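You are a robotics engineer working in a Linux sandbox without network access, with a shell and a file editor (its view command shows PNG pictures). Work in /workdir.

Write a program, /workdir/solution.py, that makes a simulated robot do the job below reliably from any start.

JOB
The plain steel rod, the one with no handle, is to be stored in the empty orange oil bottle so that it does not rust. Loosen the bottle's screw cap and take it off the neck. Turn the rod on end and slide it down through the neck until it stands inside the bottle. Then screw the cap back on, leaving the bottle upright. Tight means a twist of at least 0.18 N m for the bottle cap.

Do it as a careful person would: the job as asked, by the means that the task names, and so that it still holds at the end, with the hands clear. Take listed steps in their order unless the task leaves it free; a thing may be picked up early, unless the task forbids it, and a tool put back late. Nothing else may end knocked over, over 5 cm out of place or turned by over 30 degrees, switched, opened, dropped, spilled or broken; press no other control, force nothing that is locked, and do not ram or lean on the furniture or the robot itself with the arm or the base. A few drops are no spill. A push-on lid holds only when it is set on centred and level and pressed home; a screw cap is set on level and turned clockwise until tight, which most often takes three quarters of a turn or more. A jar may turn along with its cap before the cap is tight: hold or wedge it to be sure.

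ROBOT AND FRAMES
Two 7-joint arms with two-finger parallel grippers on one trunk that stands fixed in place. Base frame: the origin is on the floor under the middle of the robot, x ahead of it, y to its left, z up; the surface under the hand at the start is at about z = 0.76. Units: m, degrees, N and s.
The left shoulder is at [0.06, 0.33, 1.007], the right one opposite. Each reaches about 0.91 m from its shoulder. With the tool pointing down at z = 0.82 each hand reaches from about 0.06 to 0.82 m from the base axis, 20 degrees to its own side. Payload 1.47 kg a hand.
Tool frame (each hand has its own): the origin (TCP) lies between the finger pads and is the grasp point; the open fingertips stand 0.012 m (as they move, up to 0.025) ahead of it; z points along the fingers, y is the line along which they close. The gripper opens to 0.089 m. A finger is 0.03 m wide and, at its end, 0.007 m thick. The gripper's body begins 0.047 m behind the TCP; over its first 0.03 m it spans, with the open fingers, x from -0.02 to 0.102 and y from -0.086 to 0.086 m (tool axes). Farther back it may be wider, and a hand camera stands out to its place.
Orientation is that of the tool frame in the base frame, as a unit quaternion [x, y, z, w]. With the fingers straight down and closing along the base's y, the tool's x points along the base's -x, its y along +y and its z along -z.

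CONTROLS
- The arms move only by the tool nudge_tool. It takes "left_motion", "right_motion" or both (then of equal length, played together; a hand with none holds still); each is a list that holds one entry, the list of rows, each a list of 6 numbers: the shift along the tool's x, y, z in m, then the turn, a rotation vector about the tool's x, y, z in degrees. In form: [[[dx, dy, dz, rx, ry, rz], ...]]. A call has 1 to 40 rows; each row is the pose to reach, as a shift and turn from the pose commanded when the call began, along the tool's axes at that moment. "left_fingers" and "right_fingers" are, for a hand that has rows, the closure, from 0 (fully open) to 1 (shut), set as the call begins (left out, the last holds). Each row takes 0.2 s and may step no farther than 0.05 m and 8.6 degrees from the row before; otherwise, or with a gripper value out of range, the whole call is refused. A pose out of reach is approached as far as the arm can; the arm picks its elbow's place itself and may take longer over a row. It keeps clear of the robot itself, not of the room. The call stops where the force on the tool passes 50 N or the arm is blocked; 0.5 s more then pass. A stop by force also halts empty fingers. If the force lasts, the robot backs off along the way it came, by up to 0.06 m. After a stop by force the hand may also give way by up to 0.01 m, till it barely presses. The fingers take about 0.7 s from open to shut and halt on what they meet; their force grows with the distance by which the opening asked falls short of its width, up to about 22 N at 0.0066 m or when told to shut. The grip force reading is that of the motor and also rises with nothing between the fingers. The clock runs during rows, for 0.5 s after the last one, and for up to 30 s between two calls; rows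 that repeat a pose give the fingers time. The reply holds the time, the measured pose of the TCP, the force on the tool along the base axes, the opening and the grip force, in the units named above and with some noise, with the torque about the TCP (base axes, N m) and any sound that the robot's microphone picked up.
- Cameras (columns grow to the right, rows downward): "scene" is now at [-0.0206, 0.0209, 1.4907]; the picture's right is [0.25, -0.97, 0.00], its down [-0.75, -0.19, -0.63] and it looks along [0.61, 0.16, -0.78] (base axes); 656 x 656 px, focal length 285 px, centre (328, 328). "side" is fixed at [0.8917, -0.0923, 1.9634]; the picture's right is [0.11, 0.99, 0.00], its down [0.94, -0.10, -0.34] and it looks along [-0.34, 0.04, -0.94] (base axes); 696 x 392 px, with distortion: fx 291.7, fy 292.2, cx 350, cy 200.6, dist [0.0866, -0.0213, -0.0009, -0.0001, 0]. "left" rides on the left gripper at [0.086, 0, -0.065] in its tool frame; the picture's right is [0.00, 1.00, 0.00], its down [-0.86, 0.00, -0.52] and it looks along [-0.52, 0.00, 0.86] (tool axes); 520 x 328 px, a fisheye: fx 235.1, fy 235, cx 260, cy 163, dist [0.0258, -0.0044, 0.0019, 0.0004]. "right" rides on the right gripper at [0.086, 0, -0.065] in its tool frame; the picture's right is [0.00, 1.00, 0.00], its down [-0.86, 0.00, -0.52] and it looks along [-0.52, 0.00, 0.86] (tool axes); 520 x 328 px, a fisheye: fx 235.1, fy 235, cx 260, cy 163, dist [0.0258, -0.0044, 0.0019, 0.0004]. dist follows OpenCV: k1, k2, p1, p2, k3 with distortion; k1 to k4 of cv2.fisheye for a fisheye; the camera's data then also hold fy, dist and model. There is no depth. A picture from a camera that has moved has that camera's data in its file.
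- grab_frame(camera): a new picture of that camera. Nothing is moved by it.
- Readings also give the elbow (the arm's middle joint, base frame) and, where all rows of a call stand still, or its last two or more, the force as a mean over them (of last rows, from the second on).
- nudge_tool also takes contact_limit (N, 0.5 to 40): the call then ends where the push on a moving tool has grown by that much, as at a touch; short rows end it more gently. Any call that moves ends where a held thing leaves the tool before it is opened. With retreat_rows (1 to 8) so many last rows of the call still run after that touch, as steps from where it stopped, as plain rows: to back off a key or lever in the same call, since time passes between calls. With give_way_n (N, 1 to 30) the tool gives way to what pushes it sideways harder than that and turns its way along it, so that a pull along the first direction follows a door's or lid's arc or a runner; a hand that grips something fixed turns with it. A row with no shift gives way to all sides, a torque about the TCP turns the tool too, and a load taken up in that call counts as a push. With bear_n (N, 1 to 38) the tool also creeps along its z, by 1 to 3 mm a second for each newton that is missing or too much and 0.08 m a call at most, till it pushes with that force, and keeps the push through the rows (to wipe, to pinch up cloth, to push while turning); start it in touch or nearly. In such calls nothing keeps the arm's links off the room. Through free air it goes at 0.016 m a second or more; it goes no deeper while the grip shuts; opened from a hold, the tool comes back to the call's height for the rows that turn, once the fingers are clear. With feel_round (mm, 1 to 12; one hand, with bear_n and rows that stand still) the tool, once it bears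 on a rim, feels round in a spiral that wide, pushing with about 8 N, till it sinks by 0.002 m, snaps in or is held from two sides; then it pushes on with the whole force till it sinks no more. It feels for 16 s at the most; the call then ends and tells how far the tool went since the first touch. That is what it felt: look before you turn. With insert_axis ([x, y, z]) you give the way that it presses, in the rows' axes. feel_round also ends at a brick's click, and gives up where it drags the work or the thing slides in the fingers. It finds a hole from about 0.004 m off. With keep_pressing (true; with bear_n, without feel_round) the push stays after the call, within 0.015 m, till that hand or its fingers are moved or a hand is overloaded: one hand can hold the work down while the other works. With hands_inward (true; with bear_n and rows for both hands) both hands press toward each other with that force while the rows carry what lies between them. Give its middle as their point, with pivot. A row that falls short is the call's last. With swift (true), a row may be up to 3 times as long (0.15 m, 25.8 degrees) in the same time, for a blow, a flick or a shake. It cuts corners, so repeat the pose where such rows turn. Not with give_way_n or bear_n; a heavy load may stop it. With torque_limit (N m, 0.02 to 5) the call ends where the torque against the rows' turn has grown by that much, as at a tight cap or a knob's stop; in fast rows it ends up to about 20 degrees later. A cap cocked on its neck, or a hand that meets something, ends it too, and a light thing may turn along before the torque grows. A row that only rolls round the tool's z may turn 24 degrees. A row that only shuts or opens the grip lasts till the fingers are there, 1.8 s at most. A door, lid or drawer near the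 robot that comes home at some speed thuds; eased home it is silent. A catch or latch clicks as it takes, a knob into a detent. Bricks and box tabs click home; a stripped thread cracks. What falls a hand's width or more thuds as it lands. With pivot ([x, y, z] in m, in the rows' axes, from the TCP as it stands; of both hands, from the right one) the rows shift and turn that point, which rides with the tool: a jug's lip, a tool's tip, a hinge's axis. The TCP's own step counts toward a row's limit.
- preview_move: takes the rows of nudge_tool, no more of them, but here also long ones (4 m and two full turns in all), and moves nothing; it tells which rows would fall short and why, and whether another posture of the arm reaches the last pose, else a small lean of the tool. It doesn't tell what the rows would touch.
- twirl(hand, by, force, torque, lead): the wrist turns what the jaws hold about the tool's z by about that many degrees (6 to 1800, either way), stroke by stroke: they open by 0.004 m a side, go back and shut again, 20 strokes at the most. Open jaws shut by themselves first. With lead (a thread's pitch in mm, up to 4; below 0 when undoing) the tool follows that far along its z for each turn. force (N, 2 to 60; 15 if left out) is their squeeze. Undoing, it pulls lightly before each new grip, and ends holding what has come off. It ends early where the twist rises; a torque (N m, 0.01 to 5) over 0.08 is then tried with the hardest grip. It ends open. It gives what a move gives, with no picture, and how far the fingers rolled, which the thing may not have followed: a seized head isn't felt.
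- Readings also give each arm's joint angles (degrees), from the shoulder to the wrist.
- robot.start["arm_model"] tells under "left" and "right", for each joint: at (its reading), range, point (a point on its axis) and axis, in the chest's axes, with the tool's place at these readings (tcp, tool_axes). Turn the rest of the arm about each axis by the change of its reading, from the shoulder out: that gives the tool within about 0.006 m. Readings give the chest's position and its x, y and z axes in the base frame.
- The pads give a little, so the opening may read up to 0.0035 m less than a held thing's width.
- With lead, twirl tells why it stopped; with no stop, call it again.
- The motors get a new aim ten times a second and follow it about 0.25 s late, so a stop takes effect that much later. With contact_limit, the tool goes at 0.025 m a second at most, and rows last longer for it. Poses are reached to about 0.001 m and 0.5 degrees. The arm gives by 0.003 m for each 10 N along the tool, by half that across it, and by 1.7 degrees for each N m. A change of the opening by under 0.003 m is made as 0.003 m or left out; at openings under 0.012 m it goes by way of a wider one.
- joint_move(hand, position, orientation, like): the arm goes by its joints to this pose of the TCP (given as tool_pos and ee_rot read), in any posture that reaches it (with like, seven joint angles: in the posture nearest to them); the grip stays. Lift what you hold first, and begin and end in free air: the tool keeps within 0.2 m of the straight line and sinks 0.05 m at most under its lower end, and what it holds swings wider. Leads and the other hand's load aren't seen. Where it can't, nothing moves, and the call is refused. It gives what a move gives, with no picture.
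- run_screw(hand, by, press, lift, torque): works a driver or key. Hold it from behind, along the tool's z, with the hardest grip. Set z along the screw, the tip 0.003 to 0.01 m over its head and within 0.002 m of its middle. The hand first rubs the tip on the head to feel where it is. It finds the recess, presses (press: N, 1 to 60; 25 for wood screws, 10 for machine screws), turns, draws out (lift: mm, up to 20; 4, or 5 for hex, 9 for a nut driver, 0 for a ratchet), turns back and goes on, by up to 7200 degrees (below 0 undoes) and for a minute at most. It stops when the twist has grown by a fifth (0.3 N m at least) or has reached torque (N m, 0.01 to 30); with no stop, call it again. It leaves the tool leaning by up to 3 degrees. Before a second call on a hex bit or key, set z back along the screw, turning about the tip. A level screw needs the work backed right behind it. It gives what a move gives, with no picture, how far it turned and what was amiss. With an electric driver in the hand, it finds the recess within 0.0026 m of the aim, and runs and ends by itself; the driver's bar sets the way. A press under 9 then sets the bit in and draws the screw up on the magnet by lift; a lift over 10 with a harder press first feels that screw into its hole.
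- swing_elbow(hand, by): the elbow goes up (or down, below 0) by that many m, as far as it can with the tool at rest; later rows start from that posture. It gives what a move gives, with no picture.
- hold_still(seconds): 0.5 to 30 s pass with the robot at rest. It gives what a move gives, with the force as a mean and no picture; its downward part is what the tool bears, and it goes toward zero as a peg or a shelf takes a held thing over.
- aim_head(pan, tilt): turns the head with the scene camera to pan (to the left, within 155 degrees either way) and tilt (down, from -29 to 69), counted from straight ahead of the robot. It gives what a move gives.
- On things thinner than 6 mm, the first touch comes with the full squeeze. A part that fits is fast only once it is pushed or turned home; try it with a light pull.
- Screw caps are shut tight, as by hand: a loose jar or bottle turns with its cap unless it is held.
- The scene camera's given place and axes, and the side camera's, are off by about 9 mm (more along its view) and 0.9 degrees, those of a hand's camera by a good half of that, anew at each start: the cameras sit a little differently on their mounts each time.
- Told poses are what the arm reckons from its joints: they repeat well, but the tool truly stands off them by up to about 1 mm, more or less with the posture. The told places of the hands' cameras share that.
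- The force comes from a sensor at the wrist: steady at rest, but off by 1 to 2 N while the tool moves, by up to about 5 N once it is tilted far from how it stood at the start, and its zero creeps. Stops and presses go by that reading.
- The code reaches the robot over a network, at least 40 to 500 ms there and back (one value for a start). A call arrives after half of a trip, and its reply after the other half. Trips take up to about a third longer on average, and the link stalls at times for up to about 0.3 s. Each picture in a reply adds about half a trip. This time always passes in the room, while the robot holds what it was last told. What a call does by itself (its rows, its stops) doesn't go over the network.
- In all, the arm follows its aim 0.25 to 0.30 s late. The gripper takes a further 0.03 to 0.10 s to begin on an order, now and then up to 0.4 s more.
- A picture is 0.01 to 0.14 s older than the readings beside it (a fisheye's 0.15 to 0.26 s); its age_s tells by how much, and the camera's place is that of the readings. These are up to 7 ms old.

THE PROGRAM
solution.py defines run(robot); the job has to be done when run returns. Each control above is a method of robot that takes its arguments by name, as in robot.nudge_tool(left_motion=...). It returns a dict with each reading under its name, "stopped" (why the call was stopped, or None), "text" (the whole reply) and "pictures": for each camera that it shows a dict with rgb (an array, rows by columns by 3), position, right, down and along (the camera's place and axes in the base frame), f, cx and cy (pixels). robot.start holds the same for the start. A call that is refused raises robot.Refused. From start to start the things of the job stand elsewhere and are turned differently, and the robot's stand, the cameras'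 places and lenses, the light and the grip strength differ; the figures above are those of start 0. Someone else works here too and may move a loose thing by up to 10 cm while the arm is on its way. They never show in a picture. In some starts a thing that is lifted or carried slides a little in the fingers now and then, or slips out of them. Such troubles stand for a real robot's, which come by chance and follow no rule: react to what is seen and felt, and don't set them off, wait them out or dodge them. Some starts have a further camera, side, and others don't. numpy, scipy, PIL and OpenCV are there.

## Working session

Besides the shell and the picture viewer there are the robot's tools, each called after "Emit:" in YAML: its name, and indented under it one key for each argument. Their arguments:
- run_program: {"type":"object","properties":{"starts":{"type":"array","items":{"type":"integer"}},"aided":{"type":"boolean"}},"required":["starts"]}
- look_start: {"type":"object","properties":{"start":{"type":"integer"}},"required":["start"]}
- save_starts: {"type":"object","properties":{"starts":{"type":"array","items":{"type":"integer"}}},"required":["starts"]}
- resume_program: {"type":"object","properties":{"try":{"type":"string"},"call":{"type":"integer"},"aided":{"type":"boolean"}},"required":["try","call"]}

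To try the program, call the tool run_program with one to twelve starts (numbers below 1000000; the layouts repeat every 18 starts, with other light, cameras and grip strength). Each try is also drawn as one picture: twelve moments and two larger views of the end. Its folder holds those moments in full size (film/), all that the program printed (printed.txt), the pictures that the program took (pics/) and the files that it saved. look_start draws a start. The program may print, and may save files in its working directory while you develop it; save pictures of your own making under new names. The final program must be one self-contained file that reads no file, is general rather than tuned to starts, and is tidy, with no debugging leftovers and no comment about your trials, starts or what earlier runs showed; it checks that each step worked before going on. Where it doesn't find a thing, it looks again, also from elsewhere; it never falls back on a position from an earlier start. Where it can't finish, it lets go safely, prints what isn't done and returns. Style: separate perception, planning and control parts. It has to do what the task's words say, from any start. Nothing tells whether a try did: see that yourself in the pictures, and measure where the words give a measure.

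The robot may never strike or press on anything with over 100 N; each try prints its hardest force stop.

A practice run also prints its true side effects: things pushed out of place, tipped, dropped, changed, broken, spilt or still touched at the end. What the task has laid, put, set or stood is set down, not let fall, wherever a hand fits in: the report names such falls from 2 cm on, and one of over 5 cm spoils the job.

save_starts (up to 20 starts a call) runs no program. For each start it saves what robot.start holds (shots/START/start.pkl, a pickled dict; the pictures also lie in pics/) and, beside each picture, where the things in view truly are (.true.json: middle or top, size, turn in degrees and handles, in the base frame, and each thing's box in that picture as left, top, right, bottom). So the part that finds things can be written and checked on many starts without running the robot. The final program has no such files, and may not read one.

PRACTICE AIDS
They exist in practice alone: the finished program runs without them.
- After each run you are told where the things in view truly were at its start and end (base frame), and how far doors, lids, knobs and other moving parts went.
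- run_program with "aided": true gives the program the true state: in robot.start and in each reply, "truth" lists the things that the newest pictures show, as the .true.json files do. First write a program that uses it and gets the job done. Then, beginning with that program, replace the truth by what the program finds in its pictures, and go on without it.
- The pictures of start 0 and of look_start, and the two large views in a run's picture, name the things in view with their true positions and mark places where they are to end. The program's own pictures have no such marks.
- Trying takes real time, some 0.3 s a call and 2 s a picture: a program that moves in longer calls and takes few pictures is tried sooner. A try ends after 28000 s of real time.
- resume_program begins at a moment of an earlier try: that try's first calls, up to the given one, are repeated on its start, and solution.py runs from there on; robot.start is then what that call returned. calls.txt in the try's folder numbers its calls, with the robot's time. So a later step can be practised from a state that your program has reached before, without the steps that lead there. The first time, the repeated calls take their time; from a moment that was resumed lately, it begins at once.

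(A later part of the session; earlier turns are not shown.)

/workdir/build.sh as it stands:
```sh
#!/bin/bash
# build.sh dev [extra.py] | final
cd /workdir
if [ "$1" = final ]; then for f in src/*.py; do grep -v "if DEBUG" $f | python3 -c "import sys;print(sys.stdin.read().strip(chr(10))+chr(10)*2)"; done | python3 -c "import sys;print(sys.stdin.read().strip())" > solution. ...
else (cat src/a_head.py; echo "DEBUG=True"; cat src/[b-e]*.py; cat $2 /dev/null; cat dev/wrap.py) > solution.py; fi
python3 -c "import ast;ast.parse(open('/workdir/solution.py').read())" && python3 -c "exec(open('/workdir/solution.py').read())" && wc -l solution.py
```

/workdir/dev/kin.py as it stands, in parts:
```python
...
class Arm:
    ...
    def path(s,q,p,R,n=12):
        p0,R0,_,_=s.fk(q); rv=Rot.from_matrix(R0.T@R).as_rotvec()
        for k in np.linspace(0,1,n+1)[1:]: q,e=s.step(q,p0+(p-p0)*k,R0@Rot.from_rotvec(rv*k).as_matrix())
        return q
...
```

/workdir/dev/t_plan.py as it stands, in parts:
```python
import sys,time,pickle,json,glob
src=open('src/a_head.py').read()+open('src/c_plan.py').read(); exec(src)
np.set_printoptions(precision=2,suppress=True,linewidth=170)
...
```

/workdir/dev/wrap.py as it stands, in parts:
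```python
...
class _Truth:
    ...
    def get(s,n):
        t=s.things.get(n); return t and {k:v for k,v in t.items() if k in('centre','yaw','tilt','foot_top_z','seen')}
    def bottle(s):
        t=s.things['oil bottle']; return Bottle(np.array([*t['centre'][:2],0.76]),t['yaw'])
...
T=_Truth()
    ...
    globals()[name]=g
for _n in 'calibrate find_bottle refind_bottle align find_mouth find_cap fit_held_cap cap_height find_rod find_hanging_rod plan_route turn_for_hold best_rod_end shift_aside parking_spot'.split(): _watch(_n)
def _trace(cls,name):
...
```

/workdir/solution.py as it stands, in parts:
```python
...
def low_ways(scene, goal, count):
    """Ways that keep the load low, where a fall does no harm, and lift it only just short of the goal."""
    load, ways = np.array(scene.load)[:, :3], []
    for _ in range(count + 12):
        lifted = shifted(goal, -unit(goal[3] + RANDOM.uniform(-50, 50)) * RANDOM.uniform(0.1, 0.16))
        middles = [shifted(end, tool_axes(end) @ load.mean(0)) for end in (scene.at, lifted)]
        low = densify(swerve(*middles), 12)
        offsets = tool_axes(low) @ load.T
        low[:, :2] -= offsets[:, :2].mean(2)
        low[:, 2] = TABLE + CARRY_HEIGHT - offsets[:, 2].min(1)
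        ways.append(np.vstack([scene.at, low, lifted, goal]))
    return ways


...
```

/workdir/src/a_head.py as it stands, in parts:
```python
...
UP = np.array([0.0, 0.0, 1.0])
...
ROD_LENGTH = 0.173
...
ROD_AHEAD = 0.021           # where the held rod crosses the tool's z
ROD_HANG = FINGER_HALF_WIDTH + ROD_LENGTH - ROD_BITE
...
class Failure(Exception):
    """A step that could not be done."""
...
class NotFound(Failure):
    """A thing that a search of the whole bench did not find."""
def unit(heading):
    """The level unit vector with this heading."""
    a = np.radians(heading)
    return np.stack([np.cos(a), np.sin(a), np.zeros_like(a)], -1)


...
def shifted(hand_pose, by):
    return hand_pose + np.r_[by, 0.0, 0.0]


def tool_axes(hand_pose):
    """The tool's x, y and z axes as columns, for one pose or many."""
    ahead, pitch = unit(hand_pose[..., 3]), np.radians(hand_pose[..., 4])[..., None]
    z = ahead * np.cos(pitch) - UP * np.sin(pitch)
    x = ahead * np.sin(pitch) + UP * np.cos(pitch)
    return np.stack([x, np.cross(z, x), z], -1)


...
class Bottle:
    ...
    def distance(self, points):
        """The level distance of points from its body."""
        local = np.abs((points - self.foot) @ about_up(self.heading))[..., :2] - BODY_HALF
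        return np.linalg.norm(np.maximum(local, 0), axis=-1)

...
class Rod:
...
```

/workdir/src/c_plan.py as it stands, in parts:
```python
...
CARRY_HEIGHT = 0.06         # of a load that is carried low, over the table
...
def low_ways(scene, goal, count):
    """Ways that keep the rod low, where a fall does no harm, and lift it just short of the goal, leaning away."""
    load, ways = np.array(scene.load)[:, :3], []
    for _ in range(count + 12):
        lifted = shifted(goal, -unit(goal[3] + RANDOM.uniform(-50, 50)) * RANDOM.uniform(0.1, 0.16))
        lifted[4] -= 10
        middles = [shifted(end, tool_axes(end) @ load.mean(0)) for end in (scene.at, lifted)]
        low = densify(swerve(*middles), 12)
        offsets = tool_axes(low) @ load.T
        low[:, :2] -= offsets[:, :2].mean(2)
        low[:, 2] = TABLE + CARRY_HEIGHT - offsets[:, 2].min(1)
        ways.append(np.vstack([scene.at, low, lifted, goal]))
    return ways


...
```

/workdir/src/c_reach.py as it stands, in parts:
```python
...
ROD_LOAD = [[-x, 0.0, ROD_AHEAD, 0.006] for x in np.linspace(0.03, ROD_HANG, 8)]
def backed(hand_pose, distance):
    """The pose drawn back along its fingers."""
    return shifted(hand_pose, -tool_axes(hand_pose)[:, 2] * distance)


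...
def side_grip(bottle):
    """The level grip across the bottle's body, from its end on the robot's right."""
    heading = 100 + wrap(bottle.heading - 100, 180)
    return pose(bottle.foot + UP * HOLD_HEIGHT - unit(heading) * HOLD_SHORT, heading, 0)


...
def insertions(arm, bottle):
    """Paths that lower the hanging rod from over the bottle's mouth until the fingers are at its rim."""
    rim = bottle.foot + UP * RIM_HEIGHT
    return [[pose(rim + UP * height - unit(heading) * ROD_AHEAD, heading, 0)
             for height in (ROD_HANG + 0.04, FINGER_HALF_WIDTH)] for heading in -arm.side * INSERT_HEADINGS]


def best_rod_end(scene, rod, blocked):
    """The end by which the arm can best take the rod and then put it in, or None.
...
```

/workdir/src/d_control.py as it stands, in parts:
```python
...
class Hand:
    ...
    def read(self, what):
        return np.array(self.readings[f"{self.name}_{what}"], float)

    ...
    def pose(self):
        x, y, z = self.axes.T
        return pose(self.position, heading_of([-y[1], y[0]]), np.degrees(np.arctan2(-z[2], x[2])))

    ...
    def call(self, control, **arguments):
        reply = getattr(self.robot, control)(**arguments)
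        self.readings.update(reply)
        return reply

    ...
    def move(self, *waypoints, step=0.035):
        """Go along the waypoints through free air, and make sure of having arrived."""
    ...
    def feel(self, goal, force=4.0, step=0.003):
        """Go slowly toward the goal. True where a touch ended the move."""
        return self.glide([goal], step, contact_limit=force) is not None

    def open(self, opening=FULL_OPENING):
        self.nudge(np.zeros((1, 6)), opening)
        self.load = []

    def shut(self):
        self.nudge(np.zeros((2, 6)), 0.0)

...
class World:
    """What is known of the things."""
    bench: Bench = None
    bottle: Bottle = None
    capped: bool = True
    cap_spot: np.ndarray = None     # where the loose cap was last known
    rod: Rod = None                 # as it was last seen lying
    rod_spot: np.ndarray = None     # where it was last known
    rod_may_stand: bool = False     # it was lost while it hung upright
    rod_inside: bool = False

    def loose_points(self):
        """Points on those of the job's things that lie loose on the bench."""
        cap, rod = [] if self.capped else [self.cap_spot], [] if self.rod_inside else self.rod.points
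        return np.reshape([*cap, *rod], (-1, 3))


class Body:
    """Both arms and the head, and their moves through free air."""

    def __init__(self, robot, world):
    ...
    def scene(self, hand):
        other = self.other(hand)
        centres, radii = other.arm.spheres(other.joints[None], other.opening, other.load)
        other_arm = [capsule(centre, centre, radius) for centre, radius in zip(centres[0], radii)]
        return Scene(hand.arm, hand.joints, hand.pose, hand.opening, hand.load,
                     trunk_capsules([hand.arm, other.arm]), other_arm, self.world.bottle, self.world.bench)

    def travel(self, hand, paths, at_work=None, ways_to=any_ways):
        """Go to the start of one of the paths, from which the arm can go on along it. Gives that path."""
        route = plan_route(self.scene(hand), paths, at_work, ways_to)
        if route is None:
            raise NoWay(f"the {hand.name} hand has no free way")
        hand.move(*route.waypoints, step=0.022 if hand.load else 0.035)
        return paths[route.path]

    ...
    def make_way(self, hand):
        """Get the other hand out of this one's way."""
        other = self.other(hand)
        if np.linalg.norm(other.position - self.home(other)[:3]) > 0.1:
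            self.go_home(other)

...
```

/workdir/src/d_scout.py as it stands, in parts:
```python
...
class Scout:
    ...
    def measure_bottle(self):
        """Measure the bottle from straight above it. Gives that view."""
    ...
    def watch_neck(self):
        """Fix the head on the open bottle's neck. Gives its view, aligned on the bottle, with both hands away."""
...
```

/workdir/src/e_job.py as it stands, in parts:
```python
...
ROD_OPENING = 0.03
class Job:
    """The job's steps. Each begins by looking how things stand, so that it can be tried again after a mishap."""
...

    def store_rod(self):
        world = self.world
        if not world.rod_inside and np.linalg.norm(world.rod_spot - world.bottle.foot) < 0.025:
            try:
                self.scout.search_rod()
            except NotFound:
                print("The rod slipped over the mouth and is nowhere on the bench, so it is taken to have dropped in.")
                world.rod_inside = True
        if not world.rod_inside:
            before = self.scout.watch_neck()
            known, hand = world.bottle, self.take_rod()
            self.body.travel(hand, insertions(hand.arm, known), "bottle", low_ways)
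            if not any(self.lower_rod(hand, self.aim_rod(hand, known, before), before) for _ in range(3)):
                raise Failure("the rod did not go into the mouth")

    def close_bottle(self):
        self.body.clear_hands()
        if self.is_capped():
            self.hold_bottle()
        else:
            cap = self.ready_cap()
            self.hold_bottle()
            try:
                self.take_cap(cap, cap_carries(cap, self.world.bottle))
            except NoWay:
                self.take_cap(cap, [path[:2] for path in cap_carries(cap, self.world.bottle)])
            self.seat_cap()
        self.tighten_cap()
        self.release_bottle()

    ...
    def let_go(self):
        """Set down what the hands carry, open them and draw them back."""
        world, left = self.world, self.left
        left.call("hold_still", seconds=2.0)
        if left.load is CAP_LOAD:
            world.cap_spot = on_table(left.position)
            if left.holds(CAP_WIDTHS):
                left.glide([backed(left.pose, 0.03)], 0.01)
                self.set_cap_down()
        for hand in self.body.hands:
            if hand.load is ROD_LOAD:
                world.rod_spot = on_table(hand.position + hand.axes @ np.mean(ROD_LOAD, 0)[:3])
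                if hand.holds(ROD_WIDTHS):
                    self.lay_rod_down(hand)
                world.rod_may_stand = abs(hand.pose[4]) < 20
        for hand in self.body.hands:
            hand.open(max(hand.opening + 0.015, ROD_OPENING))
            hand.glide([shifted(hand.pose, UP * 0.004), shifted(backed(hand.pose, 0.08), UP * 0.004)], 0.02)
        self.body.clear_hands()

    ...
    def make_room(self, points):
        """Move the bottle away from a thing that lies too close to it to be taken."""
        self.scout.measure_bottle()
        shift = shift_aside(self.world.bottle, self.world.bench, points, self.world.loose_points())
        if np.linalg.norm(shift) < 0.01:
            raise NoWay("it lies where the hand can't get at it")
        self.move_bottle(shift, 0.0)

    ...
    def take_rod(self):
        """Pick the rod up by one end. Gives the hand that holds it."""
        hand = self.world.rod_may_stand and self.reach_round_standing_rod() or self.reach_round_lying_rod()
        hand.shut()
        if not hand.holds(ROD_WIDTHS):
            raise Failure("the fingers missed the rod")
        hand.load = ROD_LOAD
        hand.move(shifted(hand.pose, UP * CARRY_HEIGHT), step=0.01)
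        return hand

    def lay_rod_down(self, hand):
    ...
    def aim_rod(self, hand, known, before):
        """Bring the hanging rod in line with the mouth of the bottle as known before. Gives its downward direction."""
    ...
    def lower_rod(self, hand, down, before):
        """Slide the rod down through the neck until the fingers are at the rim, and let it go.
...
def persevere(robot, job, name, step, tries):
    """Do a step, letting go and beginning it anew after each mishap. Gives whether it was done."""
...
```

```bash
cd /workdir && cat > /tmp/e.py <<'E'
import sys,re; sys.path.insert(0,'dev'); from sub import sub
sub('c_plan.py','''    """Ways that keep the rod low, where a fall does no harm, and lift it just short of the goal, leaning away."""''',
'''    """Ways that keep the load low, where a fall does no harm, and lift it only just short of the goal."""''')
sub('c_plan.py','''        lifted[4] -= 10
''','')
E
python3 /tmp/e.py; sed -i "s/find_rod find_hanging_rod/find_rod find_standing_rod find_hanging_rod/" dev/wrap.py; cat > dev/x_stand.py <<'E'

class Strip:
    def room(s,p):
        p=np.atleast_2d(p); return np.minimum(p[...,0]-.19,.49-p[...,0]).clip(0)
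def setup(robot):
    job=Job(robot); w=job.world; job.left.call('hold_still',seconds=.5)
    w.bottle=Bottle(np.array([.385,.163,.76]),-41.); w.capped=False; w.bench=Strip(); w.cap_spot=np.array([.331,.354,.76])
    w.rod=Rod(np.array([[.342,-.275,.7645],[.265,-.12,.7645]]))
    job.left.mount=np.array([.0041,.0021,.0097,.0007,.0075,-.0094]); job.right.mount=np.array([.0014,-.0012,-.0002,-.0031,-.0137,-.0055])
    return job
def run(robot):
    job=setup(robot); job.right.load=ROD_LOAD; job.let_go()
    print(persevere(robot,job,'rod',job.store_rod,3)); job.scout.measure_bottle()
E
./build.sh dev dev/x_stand.py
```

```text
1951 solution.py
```

Emit:
resume_program:
  try: "031_start230"
  call: 146
  aided: true

```text
start 230: the program ran to its end; ended at 408 s after 51 calls; force stops 0; side effects: none; picture: runs/032_start230/film.png
truly, at the start (base frame, m): oil bottle middle [0.386, 0.162, 0.865], turned 29.0 degrees; steel rod middle [0.353, -0.244, 0.765], turned 118.0 degrees; tool stand middle [0.986, -0.289, 0.786], turned 123.0 degrees; bottle cap middle [0.386, 0.162, 0.964], turned 29.0 degrees; green battery middle [0.53, -0.149, 0.775], turned 95.0 degrees; spirit pad tin middle [0.512, 0.235, 0.769], turned 90.0 degrees
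truly, at the end (base frame, m): oil bottle middle [0.386, 0.163, 0.865], turned -41.0 degrees; steel rod middle [0.377, 0.162, 0.851], turned 25.0 degrees; tool stand middle [0.986, -0.289, 0.786], turned 123.0 degrees; spirit pad tin middle [0.512, 0.235, 0.769], turned 90.0 degrees; bottle cap middle [0.331, 0.354, 0.77], turned -135.0 degrees; insulating tape middle [0.505, 0.32, 0.769], turned 90.0 degrees; tape roll middle [0.61, 0.185, 0.783], turned 90.0 degrees; glass fuse middle [0.55, 0.038, 0.763], turned 175.0 degrees; glass fuse middle [0.55, 0.008, 0.763], turned 175.0 degrees; black meter lead middle [0.599, -0.366, 0.773]; red meter lead middle [0.62, -0.435, 0.773]; black meter plug middle [0.704, -0.404, 0.807], turned -72.0 degrees; red meter plug middle [0.712, -0.429, 0.807], turned -72.0 degrees; green battery middle [0.53, -0.149, 0.775], turned 95.0 degrees
truly, parts that move: iron mains switch turns from -12 (shut) to 12 (open) degrees: -12 at the start, -12 to -12 on the way, -12 at the end
True
```

```bash
cd /workdir && cut -c1-200 runs/032_*/log.txt | head -50
```

```text
[303] #1 let_go
[318] #8 store_rod
[324]      #12 refind_bottle: at [0.385 0.163] h-41 err [-0.7 -0.5] 0.0 | again 0.96 
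[330]      #17 align: [-0.      0.0016  0.0056 -0.0241  0.0015  0.0006] | align 1.00 
[330] #17 take_rod
[330] #17 reach_round_standing_rod
[347]      #27 find_standing_rod: [0.3611 0.0489 0.76  ] | standing [0.75 0.92 0.92] [0.3611 0.0489 0.76  ] 
[361]      feel right False short by [-1.1  0.2  0.4] [-0.6  0.   0.4]
[362]      shut right 0.0108 27.9
[365]      #32 plan_route: margin 0.71 len 0.42 [[0.37, 0.03, 0.99, 119.91, -0.0], [0.37, 0.03, 0.99, 119.91, -0.0], [0.37, 0.03, 0.99, 119.91, -0.0], [0.37, 0.02, 0.99, 119.92, -0.0], [0.37, 0.02, 0.
[372] #33 aim_rod
[372] #34 bottle_shift
[372]      #34 refind_bottle: at [0.385 0.162] h-41 err [-0.8 -0.7] 0.3 | again 1.00 
[372]      #34 refind_bottle: at [0.385 0.162] h-41 err [-0.7 -0.5] 0.1 | again 1.00 
[372]      #34 find_hanging_rod: (([0.389 , 0.1577, 1.1787]), ([-0.0044,  0.0076, -1.    ])) | hang 0.62 
[373] #36 bottle_shift
[373]      #36 refind_bottle: at [0.385 0.162] h-41 err [-0.8 -0.7] 0.1 | again 1.00 
[373]      #36 refind_bottle: at [0.385 0.162] h-41 err [-0.7 -0.5] 0.1 | again 1.00 
[373]      #36 find_hanging_rod: (([0.3867, 0.1602, 1.1783]), ([ 0.0022, -0.0038, -1.    ])) | hang 0.57 
[376] #39 bottle_shift
[376]      #39 refind_bottle: at [0.385 0.162] h-41 err [-0.7 -0.6] 0.2 | again 1.00 
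[376]      #39 refind_bottle: at [0.385 0.162] h-41 err [-0.7 -0.5] 0.1 | again 1.00 
[376]      #39 find_hanging_rod: (([0.3855, 0.161 , 1.1779]), ([-0.0043,  0.0076, -1.    ])) | hang 0.62 
[376] #39 lower_rod
[384]      feel right False short by [ 0.8  0.4 -0.5] [-0.8 -0.2 -0.7]
[384] #42 bottle_shift
[384]      #42 refind_bottle: at [0.385 0.162] h-41 err [-0.8 -0.5] 0.2 | again 1.00 
[384]      #42 refind_bottle: at [0.385 0.162] h-41 err [-0.8 -0.6] 0.2 | again 1.00 
[394]      feel right False short by [-0.3 -0.1  0. ] [-0.7 -0.3 -0.2]
[407]      #51 refind_bottle: at [0.385 0.163] h-41 err [-0.7 -0.2] 0.1 | again 0.99 
```

```bash
cd /workdir; sed '/^def run/,$d' dev/x_stand.py > dev/x_lean.py; cat >> dev/x_lean.py <<'E'
def run(robot):
    job=setup(robot); job.right.load=ROD_LOAD; job.let_go(); h=job.take_rod(); B=job.world.bottle; paths=[]
    for hd,d in ((49.,.0375),(139.,.062)):
        p=pose(B.foot-unit(hd)*(d+.055)+UP*.004,hd,18); ax=tool_axes(p); p=shifted(p,ax@[ROD_HANG,0,-.0165])
        paths.append([shifted(p,UP*.06-unit(hd)*.04),p])
    path=job.body.travel(h,[[p[0]] for p in paths],'bottle'); p=[q for q in paths if q[0] is path[0]][0][1]
    h.feel(p); h.open(ROD_OPENING); h.move(backed(h.pose,.04),shifted(backed(h.pose,.04),UP*.1)); h.move(pose(B.foot-unit(p[3])*.11+UP*.26,p[3],0))
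    print(p.round(3),T.get('steel rod'))
    h.load=ROD_LOAD; job.let_go(); print(T.get('steel rod'),len(T.log))
    print(persevere(robot,job,'rod',job.store_rod,4)); job.scout.measure_bottle()
E
./build.sh dev dev/x_lean.py
```

```text
1958 solution.py
```

Emit:
resume_program:
  try: "031_start230"
  call: 146
  aided: true

```text
start 230: the program ran to its end; ended at 774 s after 225 calls; force stops 0; side effects: none; picture: runs/033_start230/film.png
truly, at the start (base frame, m): oil bottle middle [0.386, 0.162, 0.865], turned 29.0 degrees; steel rod middle [0.353, -0.244, 0.765], turned 118.0 degrees; tool stand middle [0.986, -0.289, 0.786], turned 123.0 degrees; bottle cap middle [0.386, 0.162, 0.964], turned 29.0 degrees; green battery middle [0.53, -0.149, 0.775], turned 95.0 degrees; spirit pad tin middle [0.512, 0.235, 0.769], turned 90.0 degrees
truly, at the end (base frame, m): oil bottle middle [0.386, 0.163, 0.865], turned -41.0 degrees; steel rod middle [0.344, 0.116, 0.843], turned -131.0 degrees; tool stand middle [0.986, -0.289, 0.786], turned 123.0 degrees; spirit pad tin middle [0.512, 0.235, 0.769], turned 90.0 degrees; bottle cap middle [0.331, 0.354, 0.77], turned -135.0 degrees; insulating tape middle [0.505, 0.32, 0.769], turned 90.0 degrees; tape roll middle [0.61, 0.185, 0.783], turned 90.0 degrees; glass fuse middle [0.55, 0.038, 0.763], turned 175.0 degrees; glass fuse middle [0.55, 0.008, 0.763], turned 175.0 degrees; black meter lead middle [0.599, -0.366, 0.773]; red meter lead middle [0.62, -0.435, 0.773]; black meter plug middle [0.704, -0.404, 0.807], turned -72.0 degrees; red meter plug middle [0.712, -0.429, 0.807], turned -72.0 degrees; green battery middle [0.53, -0.149, 0.775], turned 95.0 degrees
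truly, parts that move: iron mains switch turns from -12 (shut) to 12 (open) degrees: -12 at the start, -12 to -12 on the way, -12 at the end; meter power key slides from 0 (shut) to 2 (open) mm: -0 at the start, -0 to -0 on the way, -0 at the end; carton flap turns from 0 (shut) to 150 (open) degrees: -0 at the start, -0 to -0 on the way, -0 at the end
[ 0.348  0.121  0.929 49.    18.   ] {'centre': [0.344, 0.116, 0.843], 'yaw': -131.0, 'tilt': 72, 'foot_top_z': [0.76, 0.927], 'seen': 385.6}
{'centre': [0.344, 0.116, 0.843], 'yaw': -131.0, 'tilt': 72, 'foot_top_z': [0.76, 0.927], 'seen': 409.4} 45
While trying to rod: the rod is not seen on the bench.
While trying to rod: the rod is not seen on the bench.
False
```

```bash
cd /workdir && sed "s/| cap {[^}]*}//" runs/033_*/log.txt | cut -c1-200 | grep -v "refind\|bottle_shift" | head -70
```

```text
[306] #1 let_go
[308] #2 lay_rod_down
[310]      #3 plan_route: margin 0.93 len 0.48 [[0.39, 0.14, 1.22, 104.88, -0.16], [0.27, -0.12, 0.84, 116.42, 90.0]] | 
[324]      feel right True short by [-0.2 -0.2  2.9] [-0.3 -0.3  0.2]
[336] #12 take_rod
[336] #12 reach_round_lying_rod
[336] #12 approach_rod
[336] #12 reach_over_rod
[341]      #16 find_rod: at [[0.265, -0.12], [0.341, -0.276]] err along 0.3 across 0.2 turn 0.0 | score 1.00 ends 1.90 widths 11.1 10.8 
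[341] #16 choose_rod_grip
[344]      #17 best_rod_end: 0 | 
[349]      #20 find_rod: at [[0.266, -0.12], [0.342, -0.275]] err along 0.0 across 1.2 turn 0.2 | score 1.00 ends 1.83 widths 11.3 8.8 
[353]      #23 find_rod: at [[0.269, -0.12], [0.343, -0.277]] err along 1.8 across 2.2 turn -0.8 | score 0.94 ends 1.68 widths 8.4 8.3 
[358]      feel right True short by [-0.   0.5  4.3] [-0.2  0.   0.2]
[360]      shut right 0.0099 27.8
[363]      #27 plan_route: margin 0.50 len 0.49 [[0.27, -0.12, 0.85, 116.24, 89.81], [0.32, 0.09, 0.99, 49.0, 18.0]] | 
[381]      feel right False short by [-0.1  0.4 -0.4] [-0.7  0.   0.2]
[386] #34 let_go
[394]      #39 plan_route: margin 0.40 len 0.99 [[0.26, 0.02, 1.02, 49.0, -0.0], [0.42, 0.06, 1.09, 49.0, -0.0], [0.42, -0.04, 1.14, 100.0, 70.68], [0.38, -0.42, 1.09, 100.0, 90.0]] | 
[409] #44 store_rod
[421]      #53 align: [-0.001   0.0011  0.0066 -0.0247  0.0029  0.0021] | align 0.99 
[421] #53 take_rod
[421] #53 reach_round_standing_rod
[438]      #63 find_standing_rod: NONE | standing [0.07 0.12 0.16] [0.2914 0.117  0.76  ] 
[438] #63 reach_round_lying_rod
[438] #63 approach_rod
[438] #63 reach_over_rod
[442]      #66 find_rod: NONE | score 0.30 
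[457]      #73 find_rod: NONE | score 0.29 
[470]      #79 find_rod: NONE | score 0.46 
[477]      #82 find_rod: NONE | score 0.39 
[483]      #85 find_rod: NONE | score 0.39 
[496]      #90 find_rod: NONE | score 0.30 
[511]      #96 find_rod: NONE | score 0.41 
[527]      #103 find_rod: NONE | score 0.36 
[538]      #108 find_rod: NONE | score 0.31 
[544]      #111 find_rod: NONE | score 0.34 
[554]      #115 find_rod: NONE | score 0.33 
[561]      #119 find_rod: NONE | score 0.49 
[572]      #125 find_rod: NONE | score 0.27 
[578]      #128 find_rod: NONE | score 0.23 
[578] FAIL in search_rod the rod is not seen on the bench  rod {'centre': [0.344, 0.116, 0.843], 'yaw': -131.0, 'tilt': 72, 'foot_top_z': [0.76, 0.927], 'seen': 578.4}
[578] #128 let_go
[596] #137 store_rod
[608]      #146 align: [ 0.0014  0.0004  0.0065 -0.0258 -0.0006  0.0008] | align 0.99 
[608] #146 take_rod
[608] #146 reach_round_lying_rod
[608] #146 approach_rod
[608] #146 reach_over_rod
[616]      #150 find_rod: NONE | score 0.36 
[630]      #156 find_rod: NONE | score 0.29 
[644]      #162 find_rod: NONE | score 0.44 
[651]      #166 find_rod: NONE | score 0.39 
[657]      #169 find_rod: NONE | score 0.35 
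[669]      #174 find_rod: NONE | score 0.35 
[686]      #181 find_rod: NONE | score 0.42 
[698]      #186 find_rod: NONE | score 0.34 
[710]      #192 find_rod: NONE | score 0.26 
[718]      #196 find_rod: NONE | score 0.36 
[728]      #201 find_rod: NONE | score 0.31 
[734]      #204 find_rod: NONE | score 0.47 
[745]      #209 find_rod: NONE | score 0.30 
[752]      #213 find_rod: NONE | score 0.24 
[752] FAIL in search_rod the rod is not seen on the bench  rod {'centre': [0.344, 0.116, 0.843], 'yaw': -131.0, 'tilt': 72, 'foot_top_z': [0.76, 0.927], 'seen': 751.9}
[752] #213 let_go
```

```bash
cd /workdir && cat > /tmp/e.py <<'E'
import sys,re; sys.path.insert(0,'dev'); from sub import sub
s=open('src/e_job.py').read()
a=s.index('    def store_rod(self):'); b=s.index('    def close_bottle(self):')
s=s[:a]+'''    def store_rod(self):
        if self.world.rod_inside:
            return
        before, known = self.scout.watch_neck(), self.world.bottle
        try:
            hand = self.take_rod()
        except NotFound:
            self.account_for_rod()
            return
        self.body.travel(hand, insertions(hand.arm, known), "bottle", low_ways)
        if not any(self.lower_rod(hand, self.aim_rod(hand, known, before), before) for _ in range(3)):
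            raise Failure("the rod did not go into the mouth")

'''+s[b:]
open('src/e_job.py','w').write(s)
sub('e_job.py','''        hand.load = ROD_LOAD
        hand.move(shifted(hand.pose, UP * CARRY_HEIGHT), step=0.01)
        return hand
''','''        hand.load, self.world.rod_may_lean = ROD_LOAD, True
        hand.move(shifted(hand.pose, UP * CARRY_HEIGHT), step=0.01)
        return hand

    def account_for_rod(self):
        """Deal with a rod that is not seen on the bench: it may lean on the bottle, or have dropped into it."""
        world = self.world
        if world.rod_may_lean:
            world.rod_may_lean = False
            self.make_room(np.linspace(world.rod_spot, world.bottle.foot, 5))
            raise Failure("the rod was not seen, so the bottle has been moved aside")
        if not world.rod_may_be_inside:
            raise NotFound("the rod is not seen on the bench")
        print("The rod slipped over the mouth and is nowhere on the bench, so it is taken to have dropped in.")
        world.rod_inside = True
''')
sub('e_job.py','''        hand.load, self.world.rod_may_lean = ROD_LOAD, True
''','''        hand.load = ROD_LOAD
''')
sub('e_job.py','''                world.rod_may_stand = abs(hand.pose[4]) < 20
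''','''                world.note_rod_gone(hand.pose[4])
''')
sub('d_control.py','''    rod_may_stand: bool = False     # it was lost while it hung upright
    rod_inside: bool = False
''','''    rod_inside: bool = False
    rod_may_stand: bool = False
    rod_may_lean: bool = False
    rod_may_be_inside: bool = False

    def note_rod_gone(self, pitch):
        """Note what may have become of the rod, which has left a hand with this pitch over its last known spot."""
        self.rod_may_stand = abs(pitch) < 20
        self.rod_may_lean = self.bottle.distance(self.rod_spot) < ROD_LENGTH
        self.rod_may_be_inside = np.linalg.norm(self.rod_spot - self.bottle.foot) < 0.025
''')
E
python3 /tmp/e.py; ./build.sh dev dev/x_lean.py
```

```text
1976 solution.py
```

Emit:
resume_program:
  try: "031_start230"
  call: 146
  aided: true

```text
start 230: the program ran to its end; ended at 368 s after 29 calls; force stops 0; side effects: none; picture: runs/034_start230/film.png
truly, at the start (base frame, m): oil bottle middle [0.386, 0.162, 0.865], turned 29.0 degrees; steel rod middle [0.353, -0.244, 0.765], turned 118.0 degrees; tool stand middle [0.986, -0.289, 0.786], turned 123.0 degrees; bottle cap middle [0.386, 0.162, 0.964], turned 29.0 degrees; green battery middle [0.53, -0.149, 0.775], turned 95.0 degrees; spirit pad tin middle [0.512, 0.235, 0.769], turned 90.0 degrees
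truly, at the end (base frame, m): oil bottle middle [0.386, 0.163, 0.865], turned -41.0 degrees; steel rod middle [0.289, -0.07, 0.765], turned -92.0 degrees; tool stand middle [0.986, -0.289, 0.786], turned 123.0 degrees; glass fuse middle [0.55, 0.008, 0.763], turned 175.0 degrees; glass fuse middle [0.55, 0.038, 0.763], turned 175.0 degrees; green battery middle [0.53, -0.149, 0.775], turned 95.0 degrees; bottle cap middle [0.331, 0.354, 0.77], turned -135.0 degrees; insulating tape middle [0.505, 0.32, 0.769], turned 90.0 degrees; spirit pad tin middle [0.512, 0.235, 0.769], turned 90.0 degrees; yellow screwdriver middle [0.6, -0.074, 0.767], turned 102.0 degrees; tape roll middle [0.61, 0.185, 0.783], turned 90.0 degrees; fan rotor middle [0.646, 0.406, 0.777], turned 155.0 degrees; iron mains switch middle [0.655, 0.602, 0.794], turned to -12.0 degrees (shut -12.0, open 12.0)
truly, parts that move: iron mains switch turns from -12 (shut) to 12 (open) degrees: -12 at the start, -12 to -12 on the way, -12 at the end
d.move(*route.waypoints, step=0.022 if hand.load else 0.035)
    ~~~~~~~~~^^^^^^^^^^^^^^^^^^^^^^^^^^^^^^^^^^^^^^^^^^^^^^^^^^^^^^
  File "solution.py", line 1147, in move
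    raise Failure(f"what the {self.name} hand held has slipped out")
<run_path>.Failure: what the right hand held has slipped out
```

```bash
cd /workdir && sed "s/| cap {[^}]*}//" runs/034_*/log.txt | cut -c1-200 | grep -v "refind\|bottle_shift\|find_rod: NONE" | tail -n +18 | head -60
```

```text
[368] Traceback (most recent call last):
  File "solution.py", line 1973, in run
    try: _run(_Proxy(robot))
         ~~~~^^^^^^^^^^^^^^^
  File "solution.py", line 1881, in run
    path=job.body.travel(h,[[p[0]] for p in paths],'bottle'); p=[q for q in paths if q[0] is path[0]][0][1]
  File "solution.py", line 1219, in travel
    hand.move(*route.waypoints, step=0.022 if hand.load else 0.035)
    ~~~~~~~~~^^^^^^^^^^^^^^^^^^^^^^^^^^^^^^^^^^^^^^^^^^^^^^^^^^^^^^
  File "solution.py", line 1147, in move
    raise Failure(f"what the {self.name} hand held has slipped out")
<run_path>.Failure: what the right hand held has slipped out
```

```bash
cd /workdir && grep -n " 40[0-9]\.\| 41[0-2]\." runs/033_start230/calls.txt; sed '/^def run/,$d' dev/x_stand.py > dev/x_lean2.py; cat >> dev/x_lean2.py <<'E'
def run(robot):
    job=setup(robot); w=job.world; w.rod_spot=np.array([.324,.093,.76]); w.note_rod_gone(0); job.own_turn=-70.
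    for s in (job.store_rod,job.close_bottle,job.put_bottle_back): print(persevere(robot,job,'x',s,8))
E
./build.sh dev dev/x_lean2.py
```

```text
186:186 400.5 s nudge_tool
187:187 405.6 s nudge_tool
188:188 406.6 s nudge_tool
189:189 407.8 s joint_move
190:190 409.4 s nudge_tool
191:191 412.6 s nudge_tool
1969 solution.py
```

Emit:
resume_program:
  try: "033_start230"
  call: 190
  aided: true

```text
start 230: the program ran to its end; ended at 678 s after 129 calls; force stops 0; side effects: none; picture: runs/035_start230/film.png
truly, at the start (base frame, m): oil bottle middle [0.386, 0.162, 0.865], turned 29.0 degrees; steel rod middle [0.353, -0.244, 0.765], turned 118.0 degrees; tool stand middle [0.986, -0.289, 0.786], turned 123.0 degrees; bottle cap middle [0.386, 0.162, 0.964], turned 29.0 degrees; green battery middle [0.53, -0.149, 0.775], turned 95.0 degrees; spirit pad tin middle [0.512, 0.235, 0.769], turned 90.0 degrees
truly, at the end (base frame, m): oil bottle middle [0.386, 0.162, 0.865], turned 29.0 degrees; tool stand middle [0.986, -0.289, 0.786], turned 123.0 degrees; bottle cap middle [0.386, 0.162, 0.964], turned -5.0 degrees; spirit pad tin middle [0.512, 0.235, 0.769], turned 90.0 degrees; insulating tape middle [0.505, 0.32, 0.769], turned 90.0 degrees; tape roll middle [0.61, 0.185, 0.783], turned 90.0 degrees; glass fuse middle [0.55, 0.038, 0.763], turned 175.0 degrees; glass fuse middle [0.55, 0.008, 0.763], turned 175.0 degrees; black meter lead middle [0.599, -0.366, 0.773]; red meter lead middle [0.62, -0.435, 0.773]; black meter plug middle [0.704, -0.404, 0.807], turned -72.0 degrees; red meter plug middle [0.712, -0.429, 0.807], turned -72.0 degrees; green battery middle [0.53, -0.149, 0.775], turned 95.0 degrees
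truly, parts that move: iron mains switch turns from -12 (shut) to 12 (open) degrees: -12 at the start, -12 to -12 on the way, -12 at the end; carton flap turns from 0 (shut) to 150 (open) degrees: -0 at the start, -0 to -0 on the way, -0 at the end
True
True
True
```

```bash
cd /workdir && sed "s/| cap {[^}]*}//" runs/035_*/log.txt | cut -c1-200 | grep -v "refind\|bottle_shift\|find_rod: NONE\|\] #" | head -40
```

```text
[420]      #9 align: [ 0.0008  0.0011  0.0067 -0.0248  0.0004  0.0022] | align 1.00 
[437]      #19 find_standing_rod: NONE | standing [0.06 0.07 0.35] [0.276 0.044 0.76 ] 
[441]      #22 find_rod: at [[0.271, 0.063], [0.346, -0.093]] err along 0.7 across 0.4 turn -0.3 | score 1.00 ends 1.50 widths 11.8 11.1 
[445]      #23 best_rod_end: 0 | 
[450]      #26 find_rod: at [[0.272, 0.063], [0.346, -0.093]] err along 0.4 across 0.7 turn -0.8 | score 1.00 ends 1.49 widths 12.1 9.3 
[454]      #29 find_rod: at [[0.275, 0.063], [0.346, -0.095]] err along 2.0 across 1.8 turn -1.8 | score 0.96 ends 1.75 widths 10.7 9.0 
[459]      feel right True short by [0.9 0.6 4.3] [-0.4 -0.3  0.6]
[461]      shut right 0.0099 27.7
[464]      #33 plan_route: margin 0.71 len 0.77 [[0.28, 0.06, 0.85, 115.0, 90.22], [0.29, 0.04, 0.84, 115.0, 90.22], [0.3, 0.04, 0.85, 114.42, 85.9], [0.3, 0.04, 0.88, 113.27, 77.32], [0.31, 0.05, 0.9
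[477]      #36 find_hanging_rod: (([0.3859, 0.1598, 1.1796]), ([-0.0113,  0.0421, -0.999 ])) | hang 0.61 
[478]      #38 find_hanging_rod: (([0.387 , 0.157 , 1.1795]), ([-0.0045,  0.0169, -0.9998])) | hang 0.58 
[487]      feel right False short by [-0.8 -0.3 -0.2] [-0.6 -0.1 -0.1]
[496]      feel right False short by [-0.6  0.9 -0.6] [-0.5  0.   0.1]
[512]      #52 find_mouth: err [-0.3 -0.3] | rim 0.94 dr 0.14 hollow 0.46 
[518]      #55 find_cap: at [0.331 0.354 0.77 ] top [0. 0. 1.] err [-0.4 -0.  -0.3] tilt 0 | fits [1.05 0.3  0.48 0.47 0.48 0.24 0.21] hollow 1.01 
[520]      #56 turn_for_hold: 0.0 | 
[536]      shut right 0.0737 27.9
[540]      #70 find_cap: at [0.331 0.354 0.769] top [0. 0. 1.] err [-0.2  0.  -0.8] tilt 0 | fits [1.02 0.26 0.53 0.51 0.32 0.22 0.25] hollow 0.99 
[545]      feel left False short by [ 0.5 -0.3  0.3] [0.3 0.2 0.3]
[546]      shut left 0.0337 28.0
[548]      #74 plan_route: margin 0.57 len 0.41 [[0.33, 0.35, 0.83, -119.9, 89.79], [0.33, 0.35, 1.04, -119.9, 89.79], [0.39, 0.16, 1.04, -150.0, 90.0], [0.39, 0.16, 1.04, -150.0, 90.0]] | 
[557]      #78 fit_held_cap: Cap(middle=([0.    , 0.    , 0.0106]), top=([ 0.0109,  0.    , -0.9999])) | held 0.96 
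[557]      #78 find_mouth: err [-0.5  0.5] | rim 0.98 dr 0.14 hollow 0.39 
[564]      feel left False short by [-0.1 -0.3 -0.1] [0.1 0.4 0.2]
[568]      #85 plan_route: margin 0.45 len 0.15 [[0.39, 0.16, 1.06, -149.98, 90.0], [0.39, 0.16, 1.02, -120.0, 90.0]] | 
[584]      feel left False short by [-0.5 -0.3 -0.5] [0.3 0.3 0.1]
[586]      shut left 0.0337 27.9
[592]       nudge_tool  None [  0.3855   0.1635   0.9796 130.4578  90.104 ] [-0.11  0.21  0.04] [-2.4  3.6  3.5]
[601]      shut left 0.0348 27.2
[607]       nudge_tool  None [  0.3855   0.1637   0.9797 130.098   90.1594] [-0.08  0.08  0.05] [-1.3  2.9  4.6]
[617]      shut left 0.0348 27.6
[620]       nudge_tool  stopped in row 10 (left hand): the torque grew by the amount asked; the commanded pose is now the measured one [   0.3846    0.1623    0.9804 -156.5708   90.3599] [-0.04  0.03 
[632]       twirl ['fingers rolled: 10.0', 'strokes: 2', 'stopped: the twist at the wrist rose to the torque asked for'] the twist at the wrist rose to the torque asked for [   0.3858    0.1624    0.9
[636]      #107 cap_height: 0.21364029321226874 | on neck 0.80 
[662]      feel left False short by [-0.4  0.5 -0.5] [0.2 0.5 0. ]
[664]      shut left 0.0337 28.0
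[673]      feel left False short by [-0.1 -0.7  1.2] [-0.5 -0.1  1.5]
```

```bash
cd /workdir && cat > dev/x_odd.py <<'E'

_store=Job.store_rod; _S={}
def _lean(job):
    h=job.take_rod(); B=job.world.bottle; paths=[]
    for hd,d in ((side_grip(B)[3],.062),):
        p=pose(B.foot-unit(hd)*(d+.07)+UP*.004,hd,24); ax=tool_axes(p); p=shifted(p,ax@[ROD_HANG,0,-ROD_AHEAD])
    job.body.travel(h,[[shifted(p,UP*.06-unit(hd)*.04)]],'bottle')
    h.feel(p); h.open(ROD_OPENING); h.move(backed(h.pose,.04),shifted(backed(h.pose,.04),UP*.1)); h.move(pose(B.foot-unit(p[3])*.15+UP*.26,p[3],0))
    print(T.get('steel rod')); h.load=ROD_LOAD; raise Failure('TEST leaned')
_lower=Job.lower_rod; _choose=Job.choose_rod_grip
def _drop(job,hand,down,before):
    hand.move(shifted(hand.pose,down*.16),step=.01); hand.open(ROD_OPENING); hand.shut(); hand.load=ROD_LOAD; raise Failure('TEST dropped in')
def _left(self):
    self.body.make_way(self.left); self.left.open(ROD_OPENING); end=best_rod_end(self.body.scene(self.left),self.world.rod,self.blocked)
    print('TEST left',end)
    return (self.left,end) if end is not None else _choose(self)
def _st(job):
    if not _S:
        _S[1]=1; y=job.world.bottle.foot[1]
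        if y<-.1: Job.choose_rod_grip=_left
        elif y>.13: Job.lower_rod=_drop
        else: _lean(job)
    _store(job)
Job.store_rod=_st
E
./build.sh dev dev/x_odd.py
```

```text
1980 solution.py
```

Emit:
run_program:
  starts: [228,231,1015,229]
  aided: true

```text
start 228: the program ran to its end; ended at 872 s after 400 calls; force stops 0; side effects: none; picture: runs/036_start228/film.png
truly, at the start (base frame, m): oil bottle middle [0.321, 0.054, 0.865], turned -3.0 degrees; steel rod middle [0.368, -0.26, 0.765], turned 117.0 degrees; tool stand middle [1.052, -0.339, 0.786], turned 102.0 degrees; bottle cap middle [0.321, 0.054, 0.964], turned -3.0 degrees; green battery middle [0.58, -0.148, 0.775], turned 95.0 degrees
truly, at the end (base frame, m): oil bottle middle [0.305, 0.05, 0.865], turned 1.0 degrees; steel rod middle [0.307, 0.05, 0.85], turned -114.0 degrees; tool stand middle [1.052, -0.339, 0.786], turned 102.0 degrees; insulating tape middle [0.555, 0.32, 0.769], turned 90.0 degrees; bottle cap middle [0.305, 0.05, 0.964], turned 63.0 degrees; spirit pad tin middle [0.562, 0.235, 0.769], turned 90.0 degrees; black meter lead middle [0.649, -0.366, 0.773]; red meter lead middle [0.67, -0.435, 0.773]; fan rotor middle [0.696, 0.406, 0.777], turned 155.0 degrees
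truly, parts that move: iron mains switch turns from -12 (shut) to 12 (open) degrees: -12 at the start, -12 to -12 on the way, -12 at the end; meter power key slides from 0 (shut) to 2 (open) mm: -0 at the start, -0 to -0 on the way, -0 at the end
{'centre': [0.395, -0.008, 0.841], 'yaw': -41.0, 'tilt': 67, 'foot_top_z': [0.759, 0.922], 'seen': 282.4}
While trying to put the rod in: TEST leaned.
While trying to put the rod in: the rod was not seen, so the bottle has been moved aside.
The rod is in the bottle, and the cap is tight.

start 231: the program ran to its end; ended at 1011 s after 472 calls; force stops 0; side effects: none; picture: runs/036_start231/film.png
truly, at the start (base frame, m): oil bottle middle [0.389, 0.027, 0.865], turned -93.0 degrees; steel rod middle [0.441, -0.189, 0.765], turned 100.0 degrees; tool stand middle [1.007, -0.299, 0.786], turned 90.0 degrees; bottle cap middle [0.389, 0.027, 0.964], turned -93.0 degrees
truly, at the end (base frame, m): oil bottle middle [0.388, 0.029, 0.865], turned -92.0 degrees; steel rod middle [0.391, 0.027, 0.85], turned 170.0 degrees; tool stand middle [1.007, -0.299, 0.786], turned 90.0 degrees; insulating tape middle [0.605, 0.32, 0.769], turned 90.0 degrees; bottle cap middle [0.388, 0.029, 0.964], turned -41.0 degrees; spirit pad tin middle [0.612, 0.235, 0.769], turned 90.0 degrees
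truly, parts that move: iron mains switch turns from -12 (shut) to 12 (open) degrees: -12 at the start, -12 to -12 on the way, -12 at the end; carton flap turns from 0 (shut) to 150 (open) degrees: -0 at the start, -0 to -0 on the way, -0 at the end; combination pliers jaw turns from 0 (shut) to 38 (open) degrees: 3 at the start, 3 to 3 on the way, 3 at the end
{'centre': [0.386, -0.068, 0.841], 'yaw': -94.0, 'tilt': 66, 'foot_top_z': [0.759, 0.922], 'seen': 265.0}
While trying to put the rod in: TEST leaned.
While trying to put the rod in: it lies where the hand can't get at it.
While trying to put the rod in: the rod was not seen, so the bottle has been moved aside.
While trying to put the rod in: the rod lay where it could not be taken.
The rod is in the bottle, and the cap is tight.

start 1015: the program ran to its end; ended at 434 s after 191 calls; force stops 0; side effects: none; picture: runs/036_start1015/film.png
truly, at the start (base frame, m): oil bottle middle [0.388, -0.147, 0.865], turned 101.0 degrees; steel rod middle [0.278, -0.079, 0.765], turned -88.0 degrees; tool stand middle [0.957, -0.299, 0.786], turned 90.0 degrees; bottle cap middle [0.388, -0.147, 0.964], turned 101.0 degrees; black meter lead middle [0.649, -0.366, 0.773]; red meter lead middle [0.67, -0.435, 0.773]
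truly, at the end (base frame, m): oil bottle middle [0.389, -0.146, 0.865], turned 101.0 degrees; steel rod middle [0.39, -0.134, 0.85], turned -96.0 degrees; tool stand middle [0.957, -0.299, 0.786], turned 90.0 degrees; bottle cap middle [0.389, -0.146, 0.964], turned -167.0 degrees; insulating tape middle [0.555, 0.32, 0.769], turned 90.0 degrees; spirit pad tin middle [0.562, 0.235, 0.769], turned 90.0 degrees; black meter lead middle [0.649, -0.366, 0.773]; red meter lead middle [0.67, -0.435, 0.773]; fan rotor middle [0.696, 0.406, 0.777], turned 155.0 degrees
truly, parts that move: iron mains switch turns from -12 (shut) to 12 (open) degrees: -12 at the start, -12 to -12 on the way, -12 at the end
TEST left 0
The rod is in the bottle, and the cap is tight.

start 229: the program ran to its end; ended at 1056 s after 497 calls; force stops 0; side effects: none; picture: runs/036_start229/film.png
truly, at the start (base frame, m): oil bottle middle [0.279, 0.142, 0.865], turned 115.0 degrees; steel rod middle [0.291, -0.201, 0.765], turned -109.0 degrees; tool stand middle [0.906, -0.249, 0.786], turned 90.0 degrees; bottle cap middle [0.279, 0.142, 0.964], turned 115.0 degrees; green battery middle [0.53, -0.099, 0.775], turned 95.0 degrees; spirit pad tin middle [0.512, 0.285, 0.769], turned 90.0 degrees
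truly, at the end (base frame, m): oil bottle middle [0.28, 0.143, 0.865], turned 114.0 degrees; steel rod middle [0.284, 0.13, 0.85], turned 91.0 degrees; tool stand middle [0.906, -0.249, 0.786], turned 90.0 degrees; bottle cap middle [0.28, 0.143, 0.964], turned 168.0 degrees; insulating tape middle [0.505, 0.37, 0.769], turned 90.0 degrees; spirit pad tin middle [0.512, 0.285, 0.769], turned 90.0 degrees; black meter lead middle [0.599, -0.316, 0.773]; red meter lead middle [0.62, -0.385, 0.773]; fan rotor middle [0.646, 0.456, 0.777], turned 155.0 degrees; tape roll middle [0.61, 0.235, 0.783], turned 90.0 degrees; black meter plug middle [0.704, -0.354, 0.807], turned -72.0 degrees; red meter plug middle [0.712, -0.379, 0.807], turned -72.0 degrees
truly, parts that move: iron mains switch turns from -12 (shut) to 12 (open) degrees: -12 at the start, -12 to -12 on the way, -12 at the end; carton flap turns from 0 (shut) to 150 (open) degrees: -0 at the start, -0 to -0 on the way, -0 at the end; combination pliers jaw turns from 0 (shut) to 38 (open) degrees: 3 at the start, 3 to 3 on the way, 3 at the end
While trying to put the rod in: TEST dropped in.
While trying to put the rod in: the rod can't be made out.
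While trying to put the rod in: the rod was not seen, so the bottle has been moved aside.
While trying to put the rod in: the left hand has no free way.
The rod slipped over the mouth and is nowhere on the bench, so it is taken to have dropped in.
The rod is in the bottle, and the cap is tight.
```

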